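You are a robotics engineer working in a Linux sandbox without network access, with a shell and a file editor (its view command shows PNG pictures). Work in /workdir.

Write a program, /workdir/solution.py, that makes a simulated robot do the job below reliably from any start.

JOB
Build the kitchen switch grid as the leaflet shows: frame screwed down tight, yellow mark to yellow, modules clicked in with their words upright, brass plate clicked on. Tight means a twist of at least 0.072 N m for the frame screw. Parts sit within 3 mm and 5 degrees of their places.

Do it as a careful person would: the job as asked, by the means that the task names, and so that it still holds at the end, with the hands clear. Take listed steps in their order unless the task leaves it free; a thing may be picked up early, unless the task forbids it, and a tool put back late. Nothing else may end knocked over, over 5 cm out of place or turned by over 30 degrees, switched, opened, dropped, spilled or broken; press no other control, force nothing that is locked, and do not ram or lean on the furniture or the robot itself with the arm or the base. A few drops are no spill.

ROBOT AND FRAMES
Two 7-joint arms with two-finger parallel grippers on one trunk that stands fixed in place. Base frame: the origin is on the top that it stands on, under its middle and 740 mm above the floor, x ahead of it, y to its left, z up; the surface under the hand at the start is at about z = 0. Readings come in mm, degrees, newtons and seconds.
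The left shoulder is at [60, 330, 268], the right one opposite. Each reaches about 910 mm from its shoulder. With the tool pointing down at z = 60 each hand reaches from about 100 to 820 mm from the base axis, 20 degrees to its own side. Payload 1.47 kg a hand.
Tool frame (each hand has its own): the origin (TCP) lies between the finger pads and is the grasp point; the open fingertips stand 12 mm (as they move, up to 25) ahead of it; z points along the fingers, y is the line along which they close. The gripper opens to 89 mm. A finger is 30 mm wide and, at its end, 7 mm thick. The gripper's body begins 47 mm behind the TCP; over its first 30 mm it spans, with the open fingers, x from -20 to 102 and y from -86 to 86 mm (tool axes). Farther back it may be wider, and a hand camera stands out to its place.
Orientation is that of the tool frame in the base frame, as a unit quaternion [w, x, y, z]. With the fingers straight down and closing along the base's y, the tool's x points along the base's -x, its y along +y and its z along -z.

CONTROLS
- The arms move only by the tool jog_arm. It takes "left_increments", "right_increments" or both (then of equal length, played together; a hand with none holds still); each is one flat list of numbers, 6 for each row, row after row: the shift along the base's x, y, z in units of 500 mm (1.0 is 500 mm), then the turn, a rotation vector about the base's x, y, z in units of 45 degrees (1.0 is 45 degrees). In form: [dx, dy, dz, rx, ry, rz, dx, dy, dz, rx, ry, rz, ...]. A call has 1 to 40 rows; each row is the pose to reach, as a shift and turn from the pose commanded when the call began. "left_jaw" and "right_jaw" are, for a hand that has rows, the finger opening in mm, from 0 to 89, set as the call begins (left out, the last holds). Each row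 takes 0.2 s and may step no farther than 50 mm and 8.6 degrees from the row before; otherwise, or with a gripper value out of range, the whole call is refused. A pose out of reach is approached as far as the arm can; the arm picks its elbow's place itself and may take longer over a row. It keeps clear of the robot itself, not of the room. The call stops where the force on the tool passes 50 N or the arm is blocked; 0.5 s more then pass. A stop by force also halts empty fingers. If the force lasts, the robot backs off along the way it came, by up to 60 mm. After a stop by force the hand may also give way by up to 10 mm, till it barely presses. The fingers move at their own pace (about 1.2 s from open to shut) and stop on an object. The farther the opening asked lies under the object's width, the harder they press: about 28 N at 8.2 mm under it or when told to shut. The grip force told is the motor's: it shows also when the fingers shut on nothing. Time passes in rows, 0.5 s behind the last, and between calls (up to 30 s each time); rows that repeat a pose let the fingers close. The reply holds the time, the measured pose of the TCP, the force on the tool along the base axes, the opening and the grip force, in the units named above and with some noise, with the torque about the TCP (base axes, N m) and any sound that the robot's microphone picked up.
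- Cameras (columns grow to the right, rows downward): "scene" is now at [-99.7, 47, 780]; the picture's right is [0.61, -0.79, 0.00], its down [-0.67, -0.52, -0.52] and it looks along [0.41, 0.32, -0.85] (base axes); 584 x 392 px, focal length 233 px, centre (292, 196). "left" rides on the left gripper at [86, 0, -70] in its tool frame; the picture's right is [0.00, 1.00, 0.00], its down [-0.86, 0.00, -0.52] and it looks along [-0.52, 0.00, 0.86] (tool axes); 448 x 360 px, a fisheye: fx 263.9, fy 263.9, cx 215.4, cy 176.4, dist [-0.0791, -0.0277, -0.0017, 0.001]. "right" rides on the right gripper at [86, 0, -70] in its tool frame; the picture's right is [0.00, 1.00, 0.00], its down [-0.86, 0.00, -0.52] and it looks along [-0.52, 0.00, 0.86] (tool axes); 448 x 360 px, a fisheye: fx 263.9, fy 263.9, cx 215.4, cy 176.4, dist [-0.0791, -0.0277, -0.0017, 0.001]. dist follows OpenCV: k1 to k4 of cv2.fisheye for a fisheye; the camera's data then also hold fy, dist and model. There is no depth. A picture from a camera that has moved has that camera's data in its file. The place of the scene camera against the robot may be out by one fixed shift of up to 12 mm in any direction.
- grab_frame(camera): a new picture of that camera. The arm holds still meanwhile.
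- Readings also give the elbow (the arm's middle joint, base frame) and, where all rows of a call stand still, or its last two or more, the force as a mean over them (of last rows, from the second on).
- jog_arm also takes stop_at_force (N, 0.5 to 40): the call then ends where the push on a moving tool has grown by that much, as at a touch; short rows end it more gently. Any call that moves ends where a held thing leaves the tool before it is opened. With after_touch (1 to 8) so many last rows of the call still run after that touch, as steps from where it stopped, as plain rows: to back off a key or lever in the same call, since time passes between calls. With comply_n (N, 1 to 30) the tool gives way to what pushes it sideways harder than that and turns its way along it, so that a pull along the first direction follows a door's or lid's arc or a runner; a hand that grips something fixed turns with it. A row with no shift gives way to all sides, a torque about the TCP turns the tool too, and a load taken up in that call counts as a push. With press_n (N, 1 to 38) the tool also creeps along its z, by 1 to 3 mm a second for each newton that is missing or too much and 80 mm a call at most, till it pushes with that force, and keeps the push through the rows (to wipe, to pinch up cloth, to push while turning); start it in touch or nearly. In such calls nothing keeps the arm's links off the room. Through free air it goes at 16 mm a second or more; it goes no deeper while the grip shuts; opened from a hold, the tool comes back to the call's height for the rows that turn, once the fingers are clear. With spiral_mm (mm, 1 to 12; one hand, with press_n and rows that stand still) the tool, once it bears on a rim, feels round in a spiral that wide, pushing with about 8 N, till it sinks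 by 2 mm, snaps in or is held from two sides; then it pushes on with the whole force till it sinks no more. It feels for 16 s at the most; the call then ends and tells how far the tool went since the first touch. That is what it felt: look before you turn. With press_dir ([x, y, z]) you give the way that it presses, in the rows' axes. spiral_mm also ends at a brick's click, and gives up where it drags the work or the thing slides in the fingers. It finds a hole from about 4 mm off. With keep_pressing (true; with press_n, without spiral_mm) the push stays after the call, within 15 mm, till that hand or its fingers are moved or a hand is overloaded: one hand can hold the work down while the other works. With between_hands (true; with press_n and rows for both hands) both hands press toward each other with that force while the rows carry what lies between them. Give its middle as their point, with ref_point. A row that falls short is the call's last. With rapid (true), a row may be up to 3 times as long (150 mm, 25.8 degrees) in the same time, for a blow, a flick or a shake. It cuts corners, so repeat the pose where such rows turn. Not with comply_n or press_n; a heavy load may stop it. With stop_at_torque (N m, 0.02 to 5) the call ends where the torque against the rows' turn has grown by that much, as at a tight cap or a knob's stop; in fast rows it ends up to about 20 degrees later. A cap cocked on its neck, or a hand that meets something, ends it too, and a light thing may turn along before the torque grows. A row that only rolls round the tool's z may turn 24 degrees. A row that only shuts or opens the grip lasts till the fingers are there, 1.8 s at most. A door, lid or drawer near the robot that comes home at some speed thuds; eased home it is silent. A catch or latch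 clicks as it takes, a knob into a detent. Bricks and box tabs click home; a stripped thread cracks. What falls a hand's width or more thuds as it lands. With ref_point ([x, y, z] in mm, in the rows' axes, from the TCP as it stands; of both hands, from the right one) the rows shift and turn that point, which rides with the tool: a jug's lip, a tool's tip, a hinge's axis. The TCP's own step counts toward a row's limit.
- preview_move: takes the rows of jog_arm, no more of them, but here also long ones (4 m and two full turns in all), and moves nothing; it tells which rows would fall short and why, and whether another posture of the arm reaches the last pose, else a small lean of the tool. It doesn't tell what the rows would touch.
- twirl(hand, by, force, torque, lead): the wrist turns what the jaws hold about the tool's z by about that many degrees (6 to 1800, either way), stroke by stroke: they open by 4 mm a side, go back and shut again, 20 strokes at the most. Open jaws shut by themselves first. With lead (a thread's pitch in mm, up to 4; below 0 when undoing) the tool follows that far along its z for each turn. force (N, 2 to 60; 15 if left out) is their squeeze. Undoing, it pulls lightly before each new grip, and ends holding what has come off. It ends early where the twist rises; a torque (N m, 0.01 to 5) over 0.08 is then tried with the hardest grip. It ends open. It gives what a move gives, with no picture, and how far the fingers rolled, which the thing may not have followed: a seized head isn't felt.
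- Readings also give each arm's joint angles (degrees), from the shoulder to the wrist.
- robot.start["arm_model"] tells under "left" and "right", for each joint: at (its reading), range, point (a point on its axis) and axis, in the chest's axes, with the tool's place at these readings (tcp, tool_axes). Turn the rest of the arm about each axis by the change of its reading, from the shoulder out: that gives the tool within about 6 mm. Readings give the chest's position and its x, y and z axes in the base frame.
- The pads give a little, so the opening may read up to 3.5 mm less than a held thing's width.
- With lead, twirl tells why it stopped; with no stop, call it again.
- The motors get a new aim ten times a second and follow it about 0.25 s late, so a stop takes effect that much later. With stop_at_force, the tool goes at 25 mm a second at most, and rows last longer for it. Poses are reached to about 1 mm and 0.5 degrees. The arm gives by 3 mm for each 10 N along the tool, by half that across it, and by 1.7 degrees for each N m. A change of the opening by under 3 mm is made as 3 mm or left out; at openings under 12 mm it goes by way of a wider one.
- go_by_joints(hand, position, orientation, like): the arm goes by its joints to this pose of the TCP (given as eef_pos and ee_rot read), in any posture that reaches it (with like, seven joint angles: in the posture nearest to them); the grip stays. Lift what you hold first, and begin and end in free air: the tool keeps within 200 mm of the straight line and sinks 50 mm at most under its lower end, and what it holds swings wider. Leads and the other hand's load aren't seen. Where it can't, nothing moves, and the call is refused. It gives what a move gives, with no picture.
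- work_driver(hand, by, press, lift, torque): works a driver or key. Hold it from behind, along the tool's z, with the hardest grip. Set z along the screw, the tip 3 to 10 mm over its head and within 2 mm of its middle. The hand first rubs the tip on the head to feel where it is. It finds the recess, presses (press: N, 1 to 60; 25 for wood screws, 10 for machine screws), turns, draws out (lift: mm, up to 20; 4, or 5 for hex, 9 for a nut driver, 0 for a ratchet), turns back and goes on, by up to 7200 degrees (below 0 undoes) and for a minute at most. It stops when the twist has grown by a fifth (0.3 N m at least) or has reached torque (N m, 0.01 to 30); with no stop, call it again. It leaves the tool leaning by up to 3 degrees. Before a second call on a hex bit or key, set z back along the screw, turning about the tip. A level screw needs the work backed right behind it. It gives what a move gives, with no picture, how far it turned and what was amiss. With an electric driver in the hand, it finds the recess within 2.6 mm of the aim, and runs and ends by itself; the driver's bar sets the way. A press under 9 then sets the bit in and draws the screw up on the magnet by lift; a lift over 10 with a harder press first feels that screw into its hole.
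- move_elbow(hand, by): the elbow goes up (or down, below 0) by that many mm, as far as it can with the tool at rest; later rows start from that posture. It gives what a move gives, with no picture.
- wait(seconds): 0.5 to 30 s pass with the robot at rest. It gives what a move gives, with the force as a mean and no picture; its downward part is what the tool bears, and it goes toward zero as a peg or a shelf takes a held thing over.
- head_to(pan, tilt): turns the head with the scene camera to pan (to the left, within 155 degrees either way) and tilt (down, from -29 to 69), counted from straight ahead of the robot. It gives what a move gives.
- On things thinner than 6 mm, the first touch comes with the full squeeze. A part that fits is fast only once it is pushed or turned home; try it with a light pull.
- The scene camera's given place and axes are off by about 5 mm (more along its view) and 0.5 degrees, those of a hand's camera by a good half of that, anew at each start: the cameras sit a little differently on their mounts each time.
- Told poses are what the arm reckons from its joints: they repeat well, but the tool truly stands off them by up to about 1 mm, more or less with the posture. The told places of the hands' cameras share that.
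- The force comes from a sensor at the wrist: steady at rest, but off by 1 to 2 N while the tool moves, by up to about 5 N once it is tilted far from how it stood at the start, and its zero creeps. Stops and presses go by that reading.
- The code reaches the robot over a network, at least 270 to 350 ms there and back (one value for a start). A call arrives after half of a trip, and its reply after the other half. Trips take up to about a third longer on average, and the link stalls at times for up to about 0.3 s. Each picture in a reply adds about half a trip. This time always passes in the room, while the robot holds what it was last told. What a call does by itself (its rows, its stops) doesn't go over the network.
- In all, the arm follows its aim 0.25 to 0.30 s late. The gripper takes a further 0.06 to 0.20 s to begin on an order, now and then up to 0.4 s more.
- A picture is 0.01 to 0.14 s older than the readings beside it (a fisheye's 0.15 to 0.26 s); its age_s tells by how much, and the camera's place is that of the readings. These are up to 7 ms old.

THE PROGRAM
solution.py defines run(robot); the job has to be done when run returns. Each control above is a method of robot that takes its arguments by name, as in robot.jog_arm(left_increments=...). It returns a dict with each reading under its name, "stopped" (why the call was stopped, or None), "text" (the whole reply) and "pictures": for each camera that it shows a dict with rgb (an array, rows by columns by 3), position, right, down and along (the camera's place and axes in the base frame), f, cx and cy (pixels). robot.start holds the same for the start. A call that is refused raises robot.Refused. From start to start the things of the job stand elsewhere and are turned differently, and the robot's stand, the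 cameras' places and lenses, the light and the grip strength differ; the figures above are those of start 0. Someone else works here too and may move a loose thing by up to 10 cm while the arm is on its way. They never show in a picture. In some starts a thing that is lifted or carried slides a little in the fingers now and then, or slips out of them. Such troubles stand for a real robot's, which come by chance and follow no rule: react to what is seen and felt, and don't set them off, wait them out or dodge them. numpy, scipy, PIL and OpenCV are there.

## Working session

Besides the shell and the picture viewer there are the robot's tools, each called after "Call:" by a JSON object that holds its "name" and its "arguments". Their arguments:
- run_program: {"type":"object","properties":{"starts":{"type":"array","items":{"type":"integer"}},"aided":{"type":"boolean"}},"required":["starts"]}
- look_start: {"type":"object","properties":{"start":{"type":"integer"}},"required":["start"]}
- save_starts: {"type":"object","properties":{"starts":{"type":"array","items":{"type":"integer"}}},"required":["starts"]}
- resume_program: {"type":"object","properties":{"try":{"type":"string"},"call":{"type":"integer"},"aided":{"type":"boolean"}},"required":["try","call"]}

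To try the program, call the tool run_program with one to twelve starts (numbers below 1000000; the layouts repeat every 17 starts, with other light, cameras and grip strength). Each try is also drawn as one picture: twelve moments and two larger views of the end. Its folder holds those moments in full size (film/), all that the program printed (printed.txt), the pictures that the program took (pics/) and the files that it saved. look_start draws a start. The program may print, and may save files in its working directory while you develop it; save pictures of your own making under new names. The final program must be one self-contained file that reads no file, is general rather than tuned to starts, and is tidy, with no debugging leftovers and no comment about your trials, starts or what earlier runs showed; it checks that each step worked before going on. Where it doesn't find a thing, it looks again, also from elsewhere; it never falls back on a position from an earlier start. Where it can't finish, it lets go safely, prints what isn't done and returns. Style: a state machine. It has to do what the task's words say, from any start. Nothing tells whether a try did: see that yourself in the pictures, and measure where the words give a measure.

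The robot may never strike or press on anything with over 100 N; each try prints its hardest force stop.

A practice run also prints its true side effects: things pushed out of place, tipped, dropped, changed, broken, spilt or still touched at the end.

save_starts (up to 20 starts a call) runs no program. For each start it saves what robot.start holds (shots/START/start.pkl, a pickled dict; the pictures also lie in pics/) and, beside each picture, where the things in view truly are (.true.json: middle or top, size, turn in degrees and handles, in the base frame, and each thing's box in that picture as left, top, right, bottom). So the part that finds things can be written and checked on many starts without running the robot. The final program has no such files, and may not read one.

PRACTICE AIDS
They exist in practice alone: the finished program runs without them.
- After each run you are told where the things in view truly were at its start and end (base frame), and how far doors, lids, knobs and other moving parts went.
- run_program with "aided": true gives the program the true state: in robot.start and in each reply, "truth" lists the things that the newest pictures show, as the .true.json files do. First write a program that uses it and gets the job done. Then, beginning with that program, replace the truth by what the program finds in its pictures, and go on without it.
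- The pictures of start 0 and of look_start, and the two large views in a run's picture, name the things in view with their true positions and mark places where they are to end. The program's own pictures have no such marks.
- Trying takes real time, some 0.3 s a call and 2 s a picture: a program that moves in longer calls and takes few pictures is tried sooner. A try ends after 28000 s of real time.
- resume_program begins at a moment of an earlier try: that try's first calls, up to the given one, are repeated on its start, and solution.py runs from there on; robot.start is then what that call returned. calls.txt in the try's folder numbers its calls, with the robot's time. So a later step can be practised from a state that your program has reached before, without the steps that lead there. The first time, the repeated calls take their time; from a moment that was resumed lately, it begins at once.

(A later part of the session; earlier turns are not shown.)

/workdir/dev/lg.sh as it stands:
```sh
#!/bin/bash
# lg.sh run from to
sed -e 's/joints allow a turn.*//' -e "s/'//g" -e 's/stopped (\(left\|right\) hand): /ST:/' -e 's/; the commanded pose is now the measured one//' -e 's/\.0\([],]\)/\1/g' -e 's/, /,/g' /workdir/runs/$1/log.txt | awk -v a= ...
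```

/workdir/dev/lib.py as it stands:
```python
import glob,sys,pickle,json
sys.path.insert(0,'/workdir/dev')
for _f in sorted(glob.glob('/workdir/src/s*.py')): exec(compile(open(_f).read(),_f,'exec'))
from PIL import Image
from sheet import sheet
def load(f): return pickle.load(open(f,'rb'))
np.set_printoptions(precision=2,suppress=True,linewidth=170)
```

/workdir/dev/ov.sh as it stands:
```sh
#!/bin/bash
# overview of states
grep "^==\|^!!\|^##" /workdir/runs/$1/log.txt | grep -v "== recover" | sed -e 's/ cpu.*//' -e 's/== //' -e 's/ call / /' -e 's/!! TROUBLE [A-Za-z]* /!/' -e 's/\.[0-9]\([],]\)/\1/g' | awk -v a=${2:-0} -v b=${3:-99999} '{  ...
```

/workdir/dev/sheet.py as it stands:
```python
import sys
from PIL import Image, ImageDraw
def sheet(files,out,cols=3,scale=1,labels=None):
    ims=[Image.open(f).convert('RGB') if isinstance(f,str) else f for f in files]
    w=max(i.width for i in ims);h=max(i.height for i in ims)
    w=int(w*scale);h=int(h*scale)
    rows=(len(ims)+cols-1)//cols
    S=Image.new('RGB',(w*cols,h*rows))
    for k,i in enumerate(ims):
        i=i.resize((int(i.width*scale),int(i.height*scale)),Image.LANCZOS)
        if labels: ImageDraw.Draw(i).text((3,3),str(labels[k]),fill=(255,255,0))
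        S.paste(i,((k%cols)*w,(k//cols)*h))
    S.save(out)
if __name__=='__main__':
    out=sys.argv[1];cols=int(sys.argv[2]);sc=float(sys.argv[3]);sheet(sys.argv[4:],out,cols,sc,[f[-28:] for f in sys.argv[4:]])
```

```bash
cd /workdir && for s in 39 42 46 49 52; do echo "#### $s"; dev/ov.sh 033_start$s | cut -c1-5200; done
```

```text
#### 39
find_box 0; survey 1; pick_frame 44; fit_frame 52; ## DROP frame [330, 149, 121]; !DROP frame; find_frame 57; pick_frame 62; !the frame is not where it was; find_frame 69; pick_frame 75; fit_frame 85; ## DROP frame [355, 115, 123]; !DROP frame; find_frame 90; pick_frame 95; fit_frame 105; pick_leftscrew 117; !the fingers close to 0.0 mm on the left screw; pick_leftscrew 128; !the left screw is not where it was; find_leftscrew 134; pick_leftscrew 140; hand_over_leftscrew 149; ## DROP left screw [391, -243, 79]; !DROP left screw; find_leftscrew 155; pick_leftscrew 161; !the fingers close to 0.0 mm on the left screw; pick_leftscrew 173; shift_leftscrew 190; pick_leftscrew 196; hand_over_leftscrew 213; fit_leftscrew 223; secure_leftscrew 234; pick_rightscrew 247; !the right screw is not where it was; find_rightscrew 253; pick_rightscrew 308; !no hand gets at the right screw; find_rightscrew 309; pick_rightscrew 351; hand_over_rightscrew 364; fit_rightscrew 374; ## DROP right screw [310, -43, 117]; !DROP right screw; find_rightscrew 379; pick_rightscrew 384; hand_over_rightscrew 397; fit_rightscrew 407; secure_rightscrew 417; pick_screwdriver 425; hand_over_screwdriver 434; fit_screwdriver 445; ## DROP screwdriver [299, -29, 237]; !DROP screwdriver; find_screwdriver 450; pick_screwdriver 455; hand_over_screwdriver 465; fit_screwdriver 476; hand_over_screwdriver 498; put_back_screwdriver 511; pick_ovenswitch 518; hand_over_ovenswitch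 528; fit_ovenswitch 538; ## DROP oven switch [353, 43, 120]; !DROP oven switch; find_ovenswitch 543; pick_ovenswitch 551; hand_over_ovenswitch 559; fit_ovenswitch 569; pick_hobswitch 599; !the hob switch is not where it was; find_hobswitch 605; pick_hobswitch 611; hand_over_hobswitch 623; ## DROP hob switch [277, -74, 132]; !DROP hob switch; find_hobswitch 629; pick_hobswitch 636; !the left hand was stopped: stopped in row 4 (le; find_hobswitch 647; pick_hobswitch 651; !the hob switch looks different each time; pick_hobswitch 668; !the hob switch looks different each time; pick_hobswitch 685; shift_hobswitch 698; find_hobswitch 704; !the hob switch is nowhere to be seen; find_hobswitch 770; pick_hobswitch 776; !the fingers close to 0.0 mm on the hob switch; pick_hobswitch 794; !the fingers close to 0.0 mm on the hob switch; ## GAVE UP hob switch; pick_fridgeswitch 808; hand_over_fridgeswitch 817; fit_fridgeswitch 827; ## DROP fridge switch [321, -50, 134]; !DROP fridge switch; find_fridgeswitch 833; pick_fridgeswitch 839; hand_over_fridgeswitch 847; fit_fridgeswitch 857; pick_neon 875; shift_neon 884; ## DROP neon [299, -150, 81]; !DROP neon; find_neon 889; pick_neon 896; hand_over_neon 904; fit_neon 914; pick_middlefuse 941; hand_over_middlefuse 950; ## DROP middle fuse [161, -49, 90]; !DROP middle fuse; find_middlefuse 956; pick_middlefuse 965; hand_over_middlefuse 975; fit_middlefuse 985; pick_rightfuse 1012; hand_over_rightfuse 1020; fit_rightfuse 1031; ## DROP right fuse [281, -96, 140]; !DROP right fuse; find_rightfuse 1036; !the right fuse is nowhere to be seen; find_rightfuse 1089; pick_rightfuse 1099; shift_rightfuse 1112; pick_rightfuse 1119; shift_rightfuse 1129; pick_rightfuse 1135; !the right fuse is not where it was; find_rightfuse 1140; pick_rightfuse 1144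; fit_rightfuse 1152; pick_brassplate 1169; fit_brassplate 1178; !the left hand cannot fit the brass plate from t; shift_brassplate 1179; ## DROP brass plate [555, 302, 203]; !DROP brass plate; find_brassplate 1185; pick_brassplate 1215; !the fingers land on something at the brass plat; pick_brassplate 1223; !no hand gets at the brass plate; find_brassplate 1229; pick_brassplate 1234; fit_brassplate 1242; !the left hand cannot fit the brass plate from t; shift_brassplate 1243; ## DROP brass plate [619, 227, 216]; !DROP brass plate; find_brassplate 1249; pick_brassplate 1253; fit_brassplate 1261; !the left hand cannot fit the brass plate from t; shift_brassplate 1262; pick_brassplate 1271; fit_brassplate 1280; !the left hand cannot fit the brass plate from t; ## GAVE UP brass plate; give_up_brassplate 1280; clear_brassplate 1286; 
#### 42
find_box 0; survey 1; pick_frame 46; fit_frame 54; ## DROP frame [570, -36, 117]; !DROP frame; find_frame 59; pick_frame 64; shift_frame 72; !out of reach of the right arm; shift_frame 73; !out of reach of the right arm; shift_frame 74; !out of reach of the right arm; shift_frame 75; !out of reach of the right arm; shift_frame 76; !out of reach of the right arm; shift_frame 77; !out of reach of the right arm; shift_frame 78; !out of reach of the right arm; ## GAVE UP frame; give_up_frame 78; !out of reach of the right arm; clear_frame 78; 
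#### 46
find_box 0; survey 1; pick_frame 47; fit_frame 55; ## DROP frame [339, -35, 117]; !DROP frame; find_frame 60; pick_frame 64; shift_frame 72; ## DROP frame [257, 53, 122]; !DROP frame; find_frame 78; pick_frame 83; fit_frame 92; pick_leftscrew 105; hand_over_leftscrew 115; fit_leftscrew 126; ## DROP left screw [296, 94, 134]; !DROP left screw; find_leftscrew 132; pick_leftscrew 136; !no hand gets at the left screw; find_leftscrew 137; pick_leftscrew 141; !no hand gets at the left screw; find_leftscrew 142; pick_leftscrew 146; !no hand gets at the left screw; find_leftscrew 147; pick_leftscrew 151; !no hand gets at the left screw; find_leftscrew 152; pick_leftscrew 182; !no hand gets at the left screw; find_leftscrew 183; pick_leftscrew 189; !no hand gets at the left screw; find_leftscrew 190; pick_leftscrew 198; !no hand gets at the left screw; ## GAVE UP left screw; pick_rightscrew 198; hand_over_rightscrew 212; ## DROP right screw [492, -51, 77]; !DROP right screw; find_rightscrew 218; pick_rightscrew 223; !the right screw is not where it was; find_rightscrew 228; pick_rightscrew 232; !the fingers close to 0.0 mm on the right screw; pick_rightscrew 243; !the fingers close to 0.0 mm on the right screw; pick_rightscrew 255; hand_over_rightscrew 275; fit_rightscrew 291; !the right screw has slipped out of the fingers; find_rightscrew 296; pick_rightscrew 301; !the right screw is not where it was; find_rightscrew 306; pick_rightscrew 310; hand_over_rightscrew 319; fit_rightscrew 330; secure_rightscrew 341; pick_screwdriver 349; hand_over_screwdriver 358; fit_screwdriver 369; ## DROP screwdriver [339, -84, 269]; !DROP screwdriver; find_screwdriver 375; pick_screwdriver 417; !no hand gets at the screwdriver; find_screwdriver 418; pick_screwdriver 430; !no hand gets at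 the screwdriver; find_screwdriver 431; pick_screwdriver 435; !no hand gets at the screwdriver; find_screwdriver 436; pick_screwdriver 440; !no hand gets at the screwdriver; find_screwdriver 441; pick_screwdriver 514; !no hand gets at the screwdriver; find_screwdriver 515; pick_screwdriver 519; !no hand gets at the screwdriver; find_screwdriver 520; pick_screwdriver 524; !no hand gets at the screwdriver; ## GAVE UP screwdriver; pick_ovenswitch 524; !the fingers land on something at the oven switc; pick_ovenswitch 532; !the fingers land on something at the oven switc; pick_ovenswitch 542; shift_ovenswitch 552; ## DROP oven switch [473, -170, 160]; !DROP oven switch; find_ovenswitch 557; pick_ovenswitch 561; shift_ovenswitch 569; pick_ovenswitch 576; hand_over_ovenswitch 584; fit_ovenswitch 594; pick_hobswitch 623; !the left hand was stopped: stopped in row 5 (le; find_hobswitch 633; pick_hobswitch 649; shift_hobswitch 659; ## DROP hob switch [172, 51, 90]; !DROP hob switch; find_hobswitch 664; pick_hobswitch 678; shift_hobswitch 687; pick_hobswitch 693; fit_hobswitch 706; pick_fridgeswitch 730; hand_over_fridgeswitch 740; fit_fridgeswitch 750; ## DROP fridge switch [303, 99, 138]; !DROP fridge switch; find_fridgeswitch 755; pick_fridgeswitch 760; !the fingers land on something at the fridge swi; pick_fridgeswitch 769; !the fingers land on something at the fridge swi; pick_fridgeswitch 778; !the fingers land on something at the fridge swi; pick_fridgeswitch 786; !the fingers land on something at the fridge swi; find_fridgeswitch 796; pick_fridgeswitch 857; !the fingers land on something at the fridge swi; pick_fridgeswitch 870; !the fridge switch is not where it was; find_fridgeswitch 875; pick_fridgeswitch 880; !the fridge switch is not where it was; ## GAVE UP fridge switch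; pick_neon 884; hand_over_neon 892; ## DROP neon [302, 35, 144]; !DROP neon; find_neon 898; pick_neon 933; !the fingers land on something at the neon; pick_neon 941; !the fingers land on something at the neon; pick_neon 950; !the fingers land on something at the neon; pick_neon 959; !the fingers land on something at the neon; find_neon 969; pick_neon 1033; !the fingers land on something at the neon; pick_neon 1041; !the fingers land on something at the neon; pick_neon 1049; !the fingers land on something at the neon; ## GAVE UP neon; pick_middlefuse 1057; hand_over_middlefuse 1066; fit_middlefuse 1076; ## DROP middle fuse [302, -36, 120]; !DROP middle fuse; find_middlefuse 1081; pick_middlefuse 1085; shift_middlefuse 1093; pick_middlefuse 1100; fit_middlefuse 1109; pick_rightfuse 1142; hand_over_rightfuse 1150; fit_rightfuse 1163; ## DROP right fuse [230, 13, 154]; !DROP right fuse; find_rightfuse 1170; pick_rightfuse 1176; shift_rightfuse 1188; pick_rightfuse 1194; hand_over_rightfuse 1202; fit_rightfuse 1212; pick_brassplate 1231; fit_brassplate 1239; ## DROP brass plate [437, 46, 128]; !DROP brass plate; find_brassplate 1246; pick_brassplate 1281; fit_brassplate 1289; ## DROP brass plate [402, -19, 123]; !DROP brass plate; find_brassplate 1294; pick_brassplate 1331; shift_brassplate 1339; pick_brassplate 1345; fit_brassplate 1355; secure_brassplate 1366; !the plate does not click on; find_brassplate 1379; secure_brassplate 1384; !the plate does not click on; find_brassplate 1396; secure_brassplate 1400; !the plate does not click on; find_brassplate 1412; secure_brassplate 
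#### 49
find_box 0; survey 1; pick_frame 45; fit_frame 53; ## DROP frame [350, 265, 119]; !DROP frame; find_frame 58; pick_frame 62; shift_frame 70; ## DROP frame [293, 6, 125]; !DROP frame; find_frame 76; pick_frame 81; fit_frame 89; pick_leftscrew 101; hand_over_leftscrew 111; ## DROP left screw [259, -78, 104]; !DROP left screw; find_leftscrew 117; pick_leftscrew 121; hand_over_leftscrew 130; fit_leftscrew 140; secure_leftscrew 151; pick_rightscrew 159; hand_over_rightscrew 168; fit_rightscrew 178; ## DROP right screw [331, 93, 122]; !DROP right screw; find_rightscrew 183; pick_rightscrew 189; hand_over_rightscrew 202; fit_rightscrew 212; secure_rightscrew 223; pick_screwdriver 231; hand_over_screwdriver 239; fit_screwdriver 249; ## DROP screwdriver [365, 171, 250]; !DROP screwdriver; find_screwdriver 254; pick_screwdriver 260; !no hand gets at the screwdriver; find_screwdriver 265; pick_screwdriver 269; !no hand gets at the screwdriver; find_screwdriver 270; pick_screwdriver 274; !no hand gets at the screwdriver; find_screwdriver 275; pick_screwdriver 279; !no hand gets at the screwdriver; find_screwdriver 284; pick_screwdriver 332; !no hand gets at the screwdriver; find_screwdriver 337; pick_screwdriver 341; !no hand gets at the screwdriver; find_screwdriver 342; pick_screwdriver 350; !no hand gets at the screwdriver; ## GAVE UP screwdriver; pick_ovenswitch 354; hand_over_ovenswitch 362; ## DROP oven switch [474, 70, 89]; !DROP oven switch; find_ovenswitch 368; pick_ovenswitch 373; hand_over_ovenswitch 381; fit_ovenswitch 391; !the oven switch does not click in; fit_ovenswitch 426; pick_hobswitch 445; hand_over_hobswitch 453; ## DROP hob switch [211, 53, 93]; !DROP hob switch; find_hobswitch 459; pick_hobswitch 464; hand_over_hobswitch 473; fit_hobswitch 483; pick_fridgeswitch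 513; shift_fridgeswitch 523; ## DROP fridge switch [283, -93, 85]; !DROP fridge switch; find_fridgeswitch 528; pick_fridgeswitch 533; hand_over_fridgeswitch 543; fit_fridgeswitch 555; pick_neon 578; hand_over_neon 587; fit_neon 597; ## DROP neon [335, 67, 147]; !DROP neon; find_neon 602; pick_neon 606; hand_over_neon 614; fit_neon 626; !the right hand was stopped: stopped in row 2 (r; fit_neon 633; !the right hand was stopped: stopped in row 2 (r; fit_neon 636; !the right hand was stopped: stopped in row 2 (r; shift_neon 641; pick_neon 647; fit_neon 655; !the right hand was stopped: stopped in row 2 (r; fit_neon 660; !the right hand was stopped: stopped in row 2 (r; fit_neon 663; !the right hand was stopped: stopped in row 2 (r; shift_neon 668; pick_neon 674; fit_neon 682; !the right hand was stopped: stopped in row 2 (r; ## GAVE UP neon; give_up_neon 685; clear_neon 691; 
#### 52
find_box 0; survey 1; pick_frame 49; fit_frame 57; ## DROP frame [328, 115, 118]; !DROP frame; find_frame 62; pick_frame 67; fit_frame 77; ## DROP frame [350, 161, 109]; !DROP frame; find_frame 82; pick_frame 88; fit_frame 98; pick_leftscrew 111; hand_over_leftscrew 121; ## DROP left screw [328, -106, 126]; !DROP left screw; find_leftscrew 127; pick_leftscrew 170; !the left screw is not where it was; find_leftscrew 175; pick_leftscrew 179; !the left screw is not where it was; find_leftscrew 184; pick_leftscrew 190; !no hand gets at the left screw; find_leftscrew 191; pick_leftscrew 197; !no hand gets at the left screw; find_leftscrew 198; pick_leftscrew 220; !the left screw is not where it was; find_leftscrew 225; pick_leftscrew 229; !the left screw is not where it was; find_leftscrew 234; pick_leftscrew 238; !the left screw is not where it was; ## GAVE UP left screw; pick_rightscrew 242; hand_over_rightscrew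 251; fit_rightscrew 262; ## DROP right screw [322, -37, 119]; !DROP right screw; find_rightscrew 268; pick_rightscrew 274; !the right screw is not where it was; find_rightscrew 279; pick_rightscrew 283; !no hand gets at the right screw; find_rightscrew 284; pick_rightscrew 288; !the right screw is not where it was; find_rightscrew 293; pick_rightscrew 297; !the right screw is not where it was; find_rightscrew 302; pick_rightscrew 326; !the right screw is not where it was; find_rightscrew 331; pick_rightscrew 335; !the right screw is not where it was; find_rightscrew 340; pick_rightscrew 348; !the fingers close to 0.0 mm on the right screw; ## GAVE UP right screw; pick_screwdriver 359; hand_over_screwdriver 367; ## DROP screwdriver [274, -128, 152]; !DROP screwdriver; find_screwdriver 373; pick_screwdriver 387; shift_screwdriver 396; pick_screwdriver 402; shift_screwdriver 411; pick_screwdriver 417; shift_screwdriver 425; pick_screwdriver 431; shift_screwdriver 439; pick_screwdriver 445; shift_screwdriver 453; pick_screwdriver 459; shift_screwdriver 467; pick_screwdriver 473; shift_screwdriver 481; pick_screwdriver 487; shift_screwdriver 495; pick_screwdriver 501; shift_screwdriver 509; pick_screwdriver 515; shift_screwdriver 523; pick_screwdriver 529; !the right hand was stopped: stopped in row 6 (r; find_screwdriver 539; pick_screwdriver 543; hand_over_screwdriver 551; fit_screwdriver 562; hand_over_screwdriver 562; put_back_screwdriver 573; pick_ovenswitch 579; hand_over_ovenswitch 588; ## DROP oven switch [292, -104, 130]; !DROP oven switch; find_ovenswitch 594; pick_ovenswitch 599; shift_ovenswitch 609; pick_ovenswitch 615; hand_over_ovenswitch 623; fit_ovenswitch 633; !the right arm was stopped on its way: stopped (; find_ovenswitch 637; pick_ovenswitch 641; hand_over_ovenswitch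 649; fit_ovenswitch 659; pick_hobswitch 676; shift_hobswitch 685; ## DROP hob switch [175, -74, 83]; !DROP hob switch; find_hobswitch 690; pick_hobswitch 696; shift_hobswitch 706; pick_hobswitch 712; shift_hobswitch 720; pick_hobswitch 726; shift_hobswitch 734; pick_hobswitch 740; shift_hobswitch 748; pick_hobswitch 754; shift_hobswitch 762; pick_hobswitch 768; shift_hobswitch 776; pick_hobswitch 782; shift_hobswitch 790; pick_hobswitch 796; shift_hobswitch 804; pick_hobswitch 810; shift_hobswitch 818; pick_hobswitch 824; shift_hobswitch 832; pick_hobswitch 838; shift_hobswitch 846; pick_hobswitch 852; shift_hobswitch 860; pick_hobswitch 866; shift_hobswitch 874; pick_hobswitch 880; shift_hobswitch 888; pick_hobswitch 894; shift_hobswitch 902; pick_hobswitch 908; shift_hobswitch 916; pick_hobswitch 922; shift_hobswitch 930; pick_hobswitch 936; shift_hobswitch 944; pick_hobswitch 950; shift_hobswitch 958; pick_hobswitch 964; shift_hobswitch 972; pick_hobswitch 978; shift_hobswitch 986; pick_hobswitch 992; shift_hobswitch 1000; pick_hobswitch 1006; !the left hand was stopped: stopped in row 6 (le; find_hobswitch 1016; pick_hobswitch 1022; shift_hobswitch 1032; pick_hobswitch 1038; shift_hobswitch 1046; pick_hobswitch 1052; shift_hobswitch 1060; pick_hobswitch 1066; shift_hobswitch 1075; pick_hobswitch 1081; shift_hobswitch 1089; pick_hobswitch 1095; shift_hobswitch 1103; pick_hobswitch 1109; shift_hobswitch 1117; pick_hobswitch 1123; shift_hobswitch 1131; pick_hobswitch 1137; shift_hobswitch 1145; pick_hobswitch 1151; shift_hobswitch 1159; pick_hobswitch 1165; ## GAVE UP hob switch; give_up_hobswitch 1173; clear_hobswitch 1179; 
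```

```bash
cd /workdir && dev/lg.sh 033_start39 539 599 190 | grep -v preview; cd dev; python3 h1.py 033_start39 | grep -i "oven\|neon\|middle"
```

```text
## DROP oven switch [353,43.7,120.3]
  540 t1522 jog_a l {left_jaw: 48,d: [0,0,0,0,0,0]} [354.4,46.9,151.6] F [-2.1,-0.7,-0.1] Tz 0.0 w 47.9  
  541 t1525 jog_a l {left_jaw: 0,d: [0,0,0,0,0,0]} [354.4,46.9,151.6] F [-2.1,-0.7,0.1] Tz -0.01 w 0.0  
!! TROUBLE Trouble DROP oven switch
== recover_ovenswitch call 541 cpu 145
  542 t1526 wait r {seconds: 0.5} [299.8,-170.8,193.7] F [1,1.3,-1.3] Tz 0.12 w 52.1  
  543 t1528 jog_a l {left_jaw: 46,d: [0,0,0,0,0,0]} [354.4,46.9,151.5] F [-2.1,-0.6,0.1] Tz 0.0 w 46.0  
== find_ovenswitch call 543 cpu 145
  545 snap left
   settle 0.33 rest 0 [5.8,6.5,-14.1] 83
  547 snap left
   settle 0.27 rest 0 [3.9,0.3,-7.1] 86
  549 snap left
   settle 0.35 rest 3 [-0.9,7.4,-15.3] 80
  551 snap left
   settle 0.43 rest 0 [-2,-8,6.1] -100
== pick_ovenswitch call 551 cpu 148
  553 t1552 jog_a l {left_jaw: 52,d: [0,0,0,0,0,0]} [353.1,25.2,162.9] F [-1.6,-0.7,0.1] Tz -0.01 w 52.1  
   grip left pass 36 52 lean 0 [351,10.5,74.5] True
  555 snap left
   settle 0.54 rest 0 [0.1,-1.3,-0] -100
  556 t1555 jog_a l {d: [0.7,-1.5,-39.8,0.1,-0.1,-0.1]} [353.8,23.4,122.6] F [-1.7,-0.4,0.2] Tz -0.02 w 52.1  
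  557 t1559 jog_a l {stop_at_force: 3,d: [-0,-0,-35,0,0,0]} [354.2,23.6,87.5] F [-1.6,-0.6,0.1] Tz -0.01 w 52.1  
  558 t1561 jog_a l {left_jaw: 0,d: [0,0,0,0,0,0]} [354.2,23.6,87.6] F [-1.2,-0.6,0.4] Tz 0.0 w 36.1  
  559 t1563 jog_a l {d: [0,0,70,0,0,0]} [354.1,24.1,158] F [-1.6,-0.8,-0.1] Tz -0.02 w 36.1  
== hand_over_ovenswitch call 559 cpu 149
  560 t1565 jog_a r {right_jaw: 46,d: [0,0,0,0,0,0]} [299.8,-170.8,193.7] F [1.3,1,-1.1] Tz 0.15 w 46.0  
  563 snap left
  564 snap right
   held vs nominal [-0.5,0,-0.1,0.3,-0.3,-0.1] change [0.1,-0,0.6,0.2,0.3,-0.3] offs [[-0,-0,0,0],[-0.6,0.5,0.1,-0.02]] like [0.44,0.47]
  565 t1572 jog_a r {d: [-0.9,7.3,-6.3,-0.2,0.7,-0.3]} [298.8,-163.3,211.6] F [1,1.2,-1.2] Tz 0.12 w 46.0  
  566 t1576 jog_a r {stop_at_force: 4,d: [-0.2,43.1,-48.7,-0,0,-0]} [298.9,-120,163.1] F [0.9,1.2,-1.3] Tz 0.11 w 46.0  
  567 t1578 jog_a r {right_jaw: 0,d: [0,0,0,-0,0,-0]} [299.2,-120.2,163] F [3.4,0.6,-1.2] Tz 0.05 w 32.3  
  568 t1580 jog_a l {left_jaw: 52,d: [0,0,0,0,0,0]} [300,-79.6,138.1] F [-3.7,0,-0.5] Tz 0.31 w 52.1  
  569 t1582 jog_a l {d: [0.3,49.9,55.9,-0.2,-0.2,0.1]} [300.1,-29,194.1] F [-3.7,0,-0.7] Tz 0.3 w 52.1  
== fit_ovenswitch call 569 cpu 150
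  572 t1589 jog_a r {d: [-0.2,0.2,-28.9,-0.2,-0.2,0.1]} [370.7,80.6,123.8] F [0.5,-0.6,-0.2] Tz 0.02 w 32.3  
  573 snap right
  574 t1591 jog_a l {left_jaw: 89,d: [0,0,0,0,0,0]} [363.5,505.6,295.3] F [-1.7,-0.6,0.1] Tz -0.02 w 88.9  
  576 snap left
   held vs nominal [-0.3,-0,0.3,-0,0.9,0] change [-0.1,0,-0.3,0,0.9,-0] offs [[-0.4,-0.8,0.6,0.3],[-0,-0.4,0.3,0.17]] like [0.49,0.28]
  578 t1596 jog_a r {d: [-0.4,-0.5,-5,-0.9,0.1,0.3]} [370.9,80.2,118.5] F [0.5,-0.5,-0.2] Tz 0.02 w 31.9  
  579 snap right
   word -2.33
  580 t1598 jog_a r {d: [0,0.9,35.2,-0.4,-0.1,0.1]} [370.4,80.6,153.9] F [0.6,-0.3,-0.1] Tz 0.03 w 31.9  
  583 t1605 jog_a r {d: [-0.2,-0.4,-28.9,-0.1,0.1,-0.1]} [370.8,78.9,123.8] F [0.5,-0.3,0.1] Tz 0.03 w 31.9  
  584 snap right
  585 t1607 jog_a l {left_jaw: 89,d: [0,0,0,0,0,0]} [500,79.4,228.9] F [-1.9,-0.7,0.2] Tz -0.05 w 88.9  
  587 snap left
   held vs nominal [-0.5,0,0.7,-1.3,-0.1,-180] change [-0.2,-0,-0.3,-0,0,0] offs [[-0.2,-0.5,0.8,0.36],[-0.2,-0.6,0.2,0.27]] like [0.46,0.27]
  589 t1610 jog_a r {d: [-0.2,-0.7,-4.9,-0.1,0,0.3]} [371.2,79.4,118.7] F [0.7,-0.2,0] Tz 0.03 w 31.9  
  590 t1612 jog_a r {stop_at_force: 3,d: [0,0,-32,0,0,-0]} [370.9,80.6,111.2] F [1.2,2.8,-1.7] Tz 0.09 w 31.9 stopped in row 8 (right hand): the force on the tool changed by as much as was a
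  591 t1621 jog_a r {press_n: 8,spiral_mm: 3,press_dir: [0,0,-1],d: [0,0,0,0,0,0]} [371.3,81.8,100.5] F [0.9,0.5,0.1] Tz 0.09 w 31.9 stopped in row 3 (right hand): it sank and bears again,or
  592 t1622 jog_a r {press_n: 5,comply_n: 2,d: [0,0,0,0,0,0]} [371.4,81.9,100.5] F [-1.2,-2.9,5.9] Tz 0.13 w 31.9  
  593 t1625 jog_a r {press_n: 14,comply_n: 2,d: [0,0,0,0,0,0]} [371.4,81.4,99.6] F [-1,-2.3,14.8] Tz 0.07 w 31.9  
  594 t1628 jog_a r {press_n: 26,comply_n: 3,d: [0,0,0,0,0,0]} [371,81.2,97.5] F [-0.1,-0.8,23] Tz 0.04 w 31.9  
  595 t1630 jog_a r {press_n: 38,comply_n: 3,d: [0,0,0,0,0,0]} [370.9,80.4,90] F [-0.2,-0.9,36.3] Tz 0.02 w 31.9  heard: snap
  596 t1632 jog_a r {press_n: 1,comply_n: 1,d: [0,0,0,0,0,0]} [370.9,80.4,90] F [0.7,0.9,6.9] Tz 0.02 w 31.9  
  597 t1634 jog_a r {press_n: 1,comply_n: 1,d: [0,0,0,0,0,0]} [370.9,80.4,90] F [1.3,1.2,2.8] Tz 0.03 w 31.9  
  598 t1636 jog_a r {right_jaw: 42,d: [0,0,0,0,0,0]} [370.8,80.4,87.7] F [0.2,-0.3,0.1] Tz 0.02 w 42.2  
  599 t1637 jog_a r {d: [-1.2,-0.1,75,0,0,0]} [369.6,79.3,163.2] F [0.4,-0.1,0.1] Tz 0.02 w 42.2  
== pick_hobswitch call 599 cpu 151
v0533_hand_over_ovenswitch       r pass true-nominal in tool [ 0.33 -0.03  0.73] tilt 41 42 yaw -90.0 -90 w 36.1
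v0564_hand_over_ovenswitch       l pass true-nominal in tool [ 0.37  0.25 -1.02] tilt 39 42 yaw -92.0 90 w 36.1
v0576_fit_ovenswitch             r fit true-nominal in tool [ 0.64 -0.04  1.94] tilt 3 0 yaw 89.0 -90 w 31.9
v0587_fit_ovenswitch             r fit true-nominal in tool [-0.36 -0.01  1.05] tilt 2 1 yaw -91.0 90 w 31.9
v0909_hand_over_neon             r pass true-nominal in tool [-0.12  0.29  0.08] tilt 41 42 yaw 90.0 -90 w 36.1
v0920_fit_neon                   l fit true-nominal in tool [0.   0.29 1.64] tilt 1 0 yaw 90.0 -90 w 31.9
v0931_fit_neon                   l fit true-nominal in tool [-0.34 -0.25  1.84] tilt 2 0 yaw -90.0 90 w 31.9
v0980_hand_over_middlefuse       r pass true-nominal in tool [ 1.08 -0.13  0.22] tilt 41 42 yaw 90.0 -90 w 36.1
v0991_fit_middlefuse             l fit true-nominal in tool [-0.6   0.2   3.34] tilt 2 0 yaw 90.0 -90 w 31.9
v1002_fit_middlefuse             l fit true-nominal in tool [-0.    0.    3.34] tilt 2 0 yaw -91.0 89 w 31.9
```

```bash
cd /workdir/dev && cat > tr.py <<'EOF'
# tr.py RUN [names]: changes of the true poses through the run
from lib import *
run=sys.argv[1];keys=sys.argv[2:];last={}
for f in sorted(glob.glob(f'/workdir/runs/{run}/v*.pkl')):
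    d=load(f)
    for t in d.get('truth') or []:
        if keys and not any(k in t['name'] for k in keys): continue
        L=last.setdefault(t['name'],[]);c=np.array(t['centre'])
        if not any(np.linalg.norm(c-p)<4 for p in L):
            print(f.split('/')[-1][1:-4].ljust(30),t['name'].ljust(18),c.round(),'yaw',t['yaw'],'tilt',t.get('tilt'))
            L.append(c);del L[:-2]
EOF
python3 tr.py 033_start39 oven neon fuse hob brass | tail -60
```

```text
0001_find_box                  oven switch        [493. -20.  13.] yaw -158.0 tilt 83
0001_find_box                  hob switch         [132. 109.  13.] yaw 146.0 tilt 83
0001_find_box                  neon indicator     [103. -35.  13.] yaw -170.0 tilt 83
0001_find_box                  fuse module        [170. -18.  12.] yaw -80.0 tilt 83
0001_find_box                  fuse module        [ 497. -173.   12.] yaw -17.0 tilt 83
0001_find_box                  brass cover plate  [460. 328.  27.] yaw -87.0 tilt 0
0093_find_frame                brass cover plate  [455. 338.  26.] yaw -92.0 tilt 4
0108_fit_frame                 brass cover plate  [456. 341.  23.] yaw -92.0 tilt 3
0453_find_screwdriver          hob switch         [ 97. 125.  13.] yaw -180.0 tilt 83
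0453_find_screwdriver          fuse module        [164. -21.  12.] yaw -80.0 tilt 83
0532_hand_over_ovenswitch      oven switch        [ 300. -100.  138.] yaw -90.0 tilt 41
0545_find_ovenswitch           oven switch        [351.   9.  75.] yaw -115.0 tilt 81
0573_fit_ovenswitch            oven switch        [371.  81.  91.] yaw 89.0 tilt 3
0579_fit_ovenswitch            oven switch        [371.  80.  86.] yaw 89.0 tilt 2
0604_pick_hobswitch            oven switch        [372.  81.  59.] yaw -90.0 tilt 0
0631_find_hobswitch            hob switch         [-211. 1000. -725.] yaw -29.0 tilt 83
0704_shift_hobswitch           oven switch        [ 335. -150.   19.] yaw -180.0 tilt 0
0835_find_fridgeswitch         oven switch        [ 334. -177.   19.] yaw -172.0 tilt 0
0894_find_neon                 oven switch        [ 343. -182.   19.] yaw 170.0 tilt 0
0894_find_neon                 neon indicator     [ 301. -137.   13.] yaw -15.0 tilt 83
0908_hand_over_neon            neon indicator     [ 300. -100.  139.] yaw 90.0 tilt 41
0917_fit_neon                  neon indicator     [309.  80.  90.] yaw 90.0 tilt 1
0923_fit_neon                  neon indicator     [309.  80.  85.] yaw 90.0 tilt 1
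0945_pick_middlefuse           neon indicator     [310.  80.  59.] yaw -90.0 tilt 0
0961_find_middlefuse           fuse module        [185.   2.  12.] yaw -61.0 tilt 83
0961_find_middlefuse           fuse module        [ 497. -173.   12.] yaw -17.0 tilt 83
0979_hand_over_middlefuse      fuse module        [ 301. -101.  138.] yaw 90.0 tilt 41
0988_fit_middlefuse            fuse module        [309.  49.  89.] yaw 90.0 tilt 2
0988_fit_middlefuse            fuse module        [ 497. -173.   12.] yaw -17.0 tilt 83
0994_fit_middlefuse            fuse module        [310.  49.  85.] yaw 90.0 tilt 2
0999_fit_middlefuse            fuse module        [309.  50.  89.] yaw -91.0 tilt 2
0999_fit_middlefuse            fuse module        [ 497. -173.   12.] yaw -17.0 tilt 83
1016_pick_rightfuse            fuse module        [310.  49.  58.] yaw -90.0 tilt 1
1025_hand_over_rightfuse       fuse module        [ 300. -101.  139.] yaw -90.0 tilt 41
1039_find_rightfuse            fuse module        [ 131. -134.   18.] yaw -77.0 tilt 0
1041_find_rightfuse            fuse module        [310.  49.  58.] yaw -90.0 tilt 1
1119_shift_rightfuse           neon indicator     [ 314. -150.   19.] yaw 179.0 tilt 0
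1119_shift_rightfuse           fuse module        [ 284. -150.   18.] yaw -180.0 tilt 0
1119_shift_rightfuse           fuse module        [ 131. -134.   18.] yaw -77.0 tilt 0
1135_shift_rightfuse           fuse module        [ 277. -150.   18.] yaw 180.0 tilt 0
1155_fit_rightfuse             fuse module        [309.  18.  91.] yaw -90.0 tilt 0
1155_fit_rightfuse             fuse module        [ 131. -134.   18.] yaw -77.0 tilt 0
1161_fit_rightfuse             fuse module        [310.  18.  85.] yaw -90.0 tilt 0
1173_pick_brassplate           fuse module        [310.  18.  58.] yaw -90.0 tilt 0
1173_pick_brassplate           fuse module        [ 131. -134.   18.] yaw -77.0 tilt 0
1187_find_brassplate           brass cover plate  [677. 226.   5.] yaw -113.0 tilt 0
1251_find_brassplate           brass cover plate  [612. 245.   5.] yaw -128.0 tilt 0
1271_shift_brassplate          brass cover plate  [ 270. -176.   25.] yaw 178.0 tilt 17
1286_give_up_brassplate        neon indicator     [ 310. -149.   19.] yaw 177.0 tilt 0
```

```bash
cd /workdir/dev && python3 tr.py 033_start46 oven hob fridge neon driver "frame screw" | tail -52; ./lg.sh 033_start52 373 412 170 | grep -v preview
```

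```text
0001_find_box                  oven switch        [ 397. -199.   13.] yaw -54.0 tilt 83
0001_find_box                  hob switch         [215. -17.  13.] yaw 54.0 tilt 83
0001_find_box                  fridge switch      [141. -67.  13.] yaw 71.0 tilt 83
0001_find_box                  neon indicator     [ 231. -211.   13.] yaw 65.0 tilt 83
0001_find_box                  cross screwdriver  [ 364. -433.   15.] yaw -16.0 tilt 0
0005_survey                    frame screw        [512. -79.   3.] yaw -42.0 tilt 83
0005_survey                    frame screw        [ 513. -141.    3.] yaw -2.0 tilt 83
0120_hand_over_leftscrew       frame screw        [300. 104. 136.] yaw -120.0 tilt 43
0121_hand_over_leftscrew       frame screw        [512. -79.   3.] yaw -42.0 tilt 83
0134_find_leftscrew            frame screw        [261.  75.   3.] yaw -131.0 tilt 83
0279_hand_over_rightscrew      frame screw        [300. 102. 143.] yaw -66.0 tilt 131
0299_find_rightscrew           frame screw        [305.  87.   3.] yaw -5.0 tilt 83
0299_find_rightscrew           frame screw        [261.  75.   3.] yaw -131.0 tilt 83
0323_hand_over_rightscrew      frame screw        [301.  98. 134.] yaw -67.0 tilt 41
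0333_fit_rightscrew            frame screw        [ 340. -107.   86.] yaw -99.0 tilt 0
0333_fit_rightscrew            frame screw        [261.  75.   3.] yaw -131.0 tilt 83
0353_pick_screwdriver          frame screw        [ 340. -106.   54.] yaw 91.0 tilt 0
0363_hand_over_screwdriver     cross screwdriver  [300.  59. 212.] yaw -90.0 tilt 43
0378_find_screwdriver          cross screwdriver  [349.  43.  59.] yaw -91.0 tilt 33
0559_find_ovenswitch           oven switch        [ 403. -205.   13.] yaw -178.0 tilt 83
0576_shift_ovenswitch          oven switch        [173.  75.  13.] yaw 46.0 tilt 83
0588_hand_over_ovenswitch      oven switch        [300. 101. 139.] yaw 90.0 tilt 42
0598_fit_ovenswitch            oven switch        [372. -18.  92.] yaw 90.0 tilt 2
0598_fit_ovenswitch            cross screwdriver  [349.  47.  58.] yaw -93.0 tilt 32
0604_fit_ovenswitch            oven switch        [371. -19.  86.] yaw 90.0 tilt 2
0627_pick_hobswitch            oven switch        [371. -19.  60.] yaw -90.0 tilt 1
0627_pick_hobswitch            cross screwdriver  [351.  56.  54.] yaw -103.0 tilt 30
0637_find_hobswitch            hob switch         [207. -15.  13.] yaw 71.0 tilt 83
0666_find_hobswitch            hob switch         [49. 63. 13.] yaw -169.0 tilt 83
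0693_shift_hobswitch           oven switch        [172.  75.  19.] yaw -135.0 tilt 0
0709_fit_hobswitch             oven switch        [371. -49.  93.] yaw -90.0 tilt 0
0715_fit_hobswitch             oven switch        [371. -50.  87.] yaw -90.0 tilt 2
0736_pick_fridgeswitch         oven switch        [370. -50.  59.] yaw -90.0 tilt 0
0744_hand_over_fridgeswitch    fridge switch      [301. 101. 139.] yaw 90.0 tilt 41
0758_find_fridgeswitch         fridge switch      [322. 116.  17.] yaw 93.0 tilt 172
0874_pick_fridgeswitch         cross screwdriver  [356.  61.  52.] yaw -116.0 tilt 65
0900_find_neon                 fridge switch      [329. 168.  13.] yaw -107.0 tilt 83
0900_find_neon                 neon indicator     [351. 109.  20.] yaw -33.0 tilt 82
0900_find_neon                 cross screwdriver  [364.  59.  52.] yaw -118.0 tilt 28
1054_pick_neon                 cross screwdriver  [361.  65.  49.] yaw -131.0 tilt 26
1100_shift_middlefuse          cross screwdriver  [357.  68.  47.] yaw -135.0 tilt 25
1248_find_brassplate           cross screwdriver  [348.  76.  43.] yaw -142.0 tilt 23
1414_find_brassplate           neon indicator     [349. 113.  20.] yaw -38.0 tilt 82
1449_secure_brassplate         neon indicator     [346. 119.  20.] yaw -49.0 tilt 82
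1449_secure_brassplate         cross screwdriver  [343.  84.  23.] yaw -150.0 tilt 7
  373 t851 jog_a r {right_jaw: 55,d: [0,0,0,0,0,0]} [285.4,-163.7,157.1] F [-0.2,0,-0.3] Tz -0.03 w 55.2  
== find_screwdriver call 373 cpu 138
  376 snap right
   settle 0.28 rest 0 [7.5,5.5,-18.9] 178
   settle 0.3 rest 0 [-1.1,-2.3,-6.9] -89
   settle 0.28 rest 0 [-3.4,-0.2,-7] 123
  378 snap left
   settle 0.28 rest 0 [-0.1,-5.1,10.8] 93
  380 snap left
   settle 0.17 rest 0 [-6.9,-9.5,0] 92
  382 snap right
   settle 0.29 rest 0 [0.3,-0.6,-0] 124
  385 snap right
   settle 0.47 rest 0 [0,-6.5,-7] 123
  387 snap right
   settle 0.45 rest 0 [0.2,0.2,0] 124
== pick_screwdriver call 387 cpu 141
  389 t887 jog_a r {right_jaw: 55,d: [0,0,0,0,0,0]} [346.7,-213.4,102.2] F [-0.4,-0.2,0.3] Tz 0.0 w 55.2  
   grip right pass 32 55 lean 0 [332.9,-193.4,15] True
  391 snap right
   settle 0.47 rest 0 [-2.3,2.6,-0] 123
  392 t890 jog_a r {d: [-2.9,2.3,-0.3,0.1,0.1,-1.2]} [343.8,-211.1,102.2] F [-0.4,-0.1,0.3] Tz 0.0 w 55.2  
  393 t891 jog_a r {d: [-0,0,-40,0,0,0]} [343.4,-211.4,62] F [-0.6,-0.4,0.1] Tz 0.01 w 55.2  
  394 t896 jog_a r {stop_at_force: 3,d: [-0,0,-35,0,0,0]} [343.5,-211.1,26.8] F [-0.2,-0.1,0.1] Tz 0.01 w 55.2  
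  395 t898 jog_a r {right_jaw: 0,d: [0,0,0,0,0,0]} [343.6,-211,27] F [-0.5,-0.1,0.2] Tz 0.0 w 29.1  
  396 t900 jog_a r {d: [0,-0,70,0,0,0]} [343.5,-211.1,96.9] F [-0.4,-0.3,-0.7] Tz 0.0 w 29.1  
== shift_screwdriver call 396 cpu 142
  398 t904 jog_a r {d: [0.1,-0.3,-55.1,0,-0.1,-0]} [322.2,-367.6,41.5] F [-0.4,-0.2,-0.6] Tz 0.0 w 29.1  
  399 t907 jog_a r {stop_at_force: 2.5,d: [0,0,-21,0,0,0]} [322.5,-367.5,27.4] F [-0.3,-0.2,0.2] Tz 0.0 w 29.1 stopped in row 12 (right hand): the force on the tool chang
  400 t909 jog_a r {right_jaw: 55,d: [0,0,0,0,0,0]} [322.5,-367.5,27.4] F [-0.3,-0.3,0.2] Tz 0.0 w 54.9  
  401 t911 jog_a r {d: [-0.1,-0.1,75,0,0,0]} [322.5,-367.5,102.3] F [-0.4,-0.3,-0.1] Tz 0.01 w 54.9  
  402 snap right
   settle 0.42 rest 0 [-0.5,0.3,-0] 44
== pick_screwdriver call 402 cpu 142
  404 t915 jog_a r {right_jaw: 55,d: [0,0,0,0,0,0]} [321.7,-366.5,102.1] F [-0.3,-0.1,0] Tz 0.0 w 54.9  
   grip right pass 32 55 lean 0 [339.6,-350,15] True
  406 snap right
   settle 0.42 rest 0 [-1.2,-3.3,0] 44
  407 t917 jog_a r {d: [-0.9,-4.1,-0.1,-0,0.1,-0.3]} [320.8,-370.9,102] F [-0.2,-0.3,0.1] Tz 0.0 w 54.9  
  408 t919 jog_a r {d: [0,0,-40,0,0,0]} [320.9,-370.8,61.9] F [-0.4,-0.1,0.1] Tz 0.0 w 54.9  
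  409 t923 jog_a r {stop_at_force: 3,d: [0,0,-35,0,0,0]} [321,-370.9,27.4] F [-0.5,-0.1,0.3] Tz 0.0 w 54.9  
  410 t925 jog_a r {right_jaw: 0,d: [0,0,0,0,0,0]} [321.1,-370.9,27.5] F [-0.5,0,0.6] Tz 0.0 w 28.8  
  411 t927 jog_a r {d: [-0,-0,70,0,0,0]} [321.5,-370.8,97.4] F [-0.4,-0.3,-0.8] Tz 0.0 w 28.8  
== shift_screwdriver call 411 cpu 143
```

```bash
cd /workdir && wc -l src/*.py && ls dev | head -100 && ls runs | tail -40
```

```text
    92 src/s00_head.py
   118 src/s10_arm.py
   316 src/s20_rig.py
   284 src/s30_sight.py
   215 src/s40_things.py
   382 src/s50_bench.py
   246 src/s60_hands.py
   199 src/s70_fit.py
   177 src/s80_job.py
  2029 total
a.png
b.png
base.py
build.sh
build_drop.sh
c1.py
c10.py
c11.py
c12.py
c13.py
c14.py
c14a.txt
c14b.txt
c15.py
c16.py
c2.py
c3.py
c4.py
c5.py
c6.py
c7.py
c8.py
c9.py
calL.npy
calR.npy
cases.pk
data.py
drop.py
e1.py
e10.py
e11.py
e12.py
e13.py
e14.py
e15.py
e2.py
e3.py
e31.py
e32.py
e33.py
e34.py
e35.py
e36.py
e4.py
e5.py
e6.py
e7.py
e8.py
e9.py
ed.py
flip.py
h1.py
h2.py
h3.py
h4.py
h5.py
h6.py
h7.py
h8.py
h9.py
hook.py
lay.py
lg.sh
lib.py
m1.py
m1a.txt
m1b.txt
maps.pk
mock.py
mounts.pk
mounts2.pk
mounts3.pk
o1.txt
o2.txt
ov.sh
pk.py
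q1.py
q10.py
q11.py
q12.py
q13.py
q14.py
q15.py
q16.py
q17.py
q18.py
q19.py
q2.py
q20.py
q21.py
q3.py
q4.py
q5.py
q6.py
q7.py
q8.py
q9.py
rs.py
screws.pk
sheet.py
028_start5
028_start6
028_start8
029_start11
029_start12
029_start15
029_start3
029_start6
030_start12
030_start15
031_start18
031_start19
031_start20
031_start21
031_start23
031_start24
031_start26
031_start27
031_start29
031_start30
031_start31
031_start33
032_start18
032_start19
032_start21
032_start24
032_start26
032_start29
032_start30
032_start34
032_start35
032_start36
032_start37
032_start38
033_start39
033_start42
033_start45
033_start46
033_start49
033_start52
```

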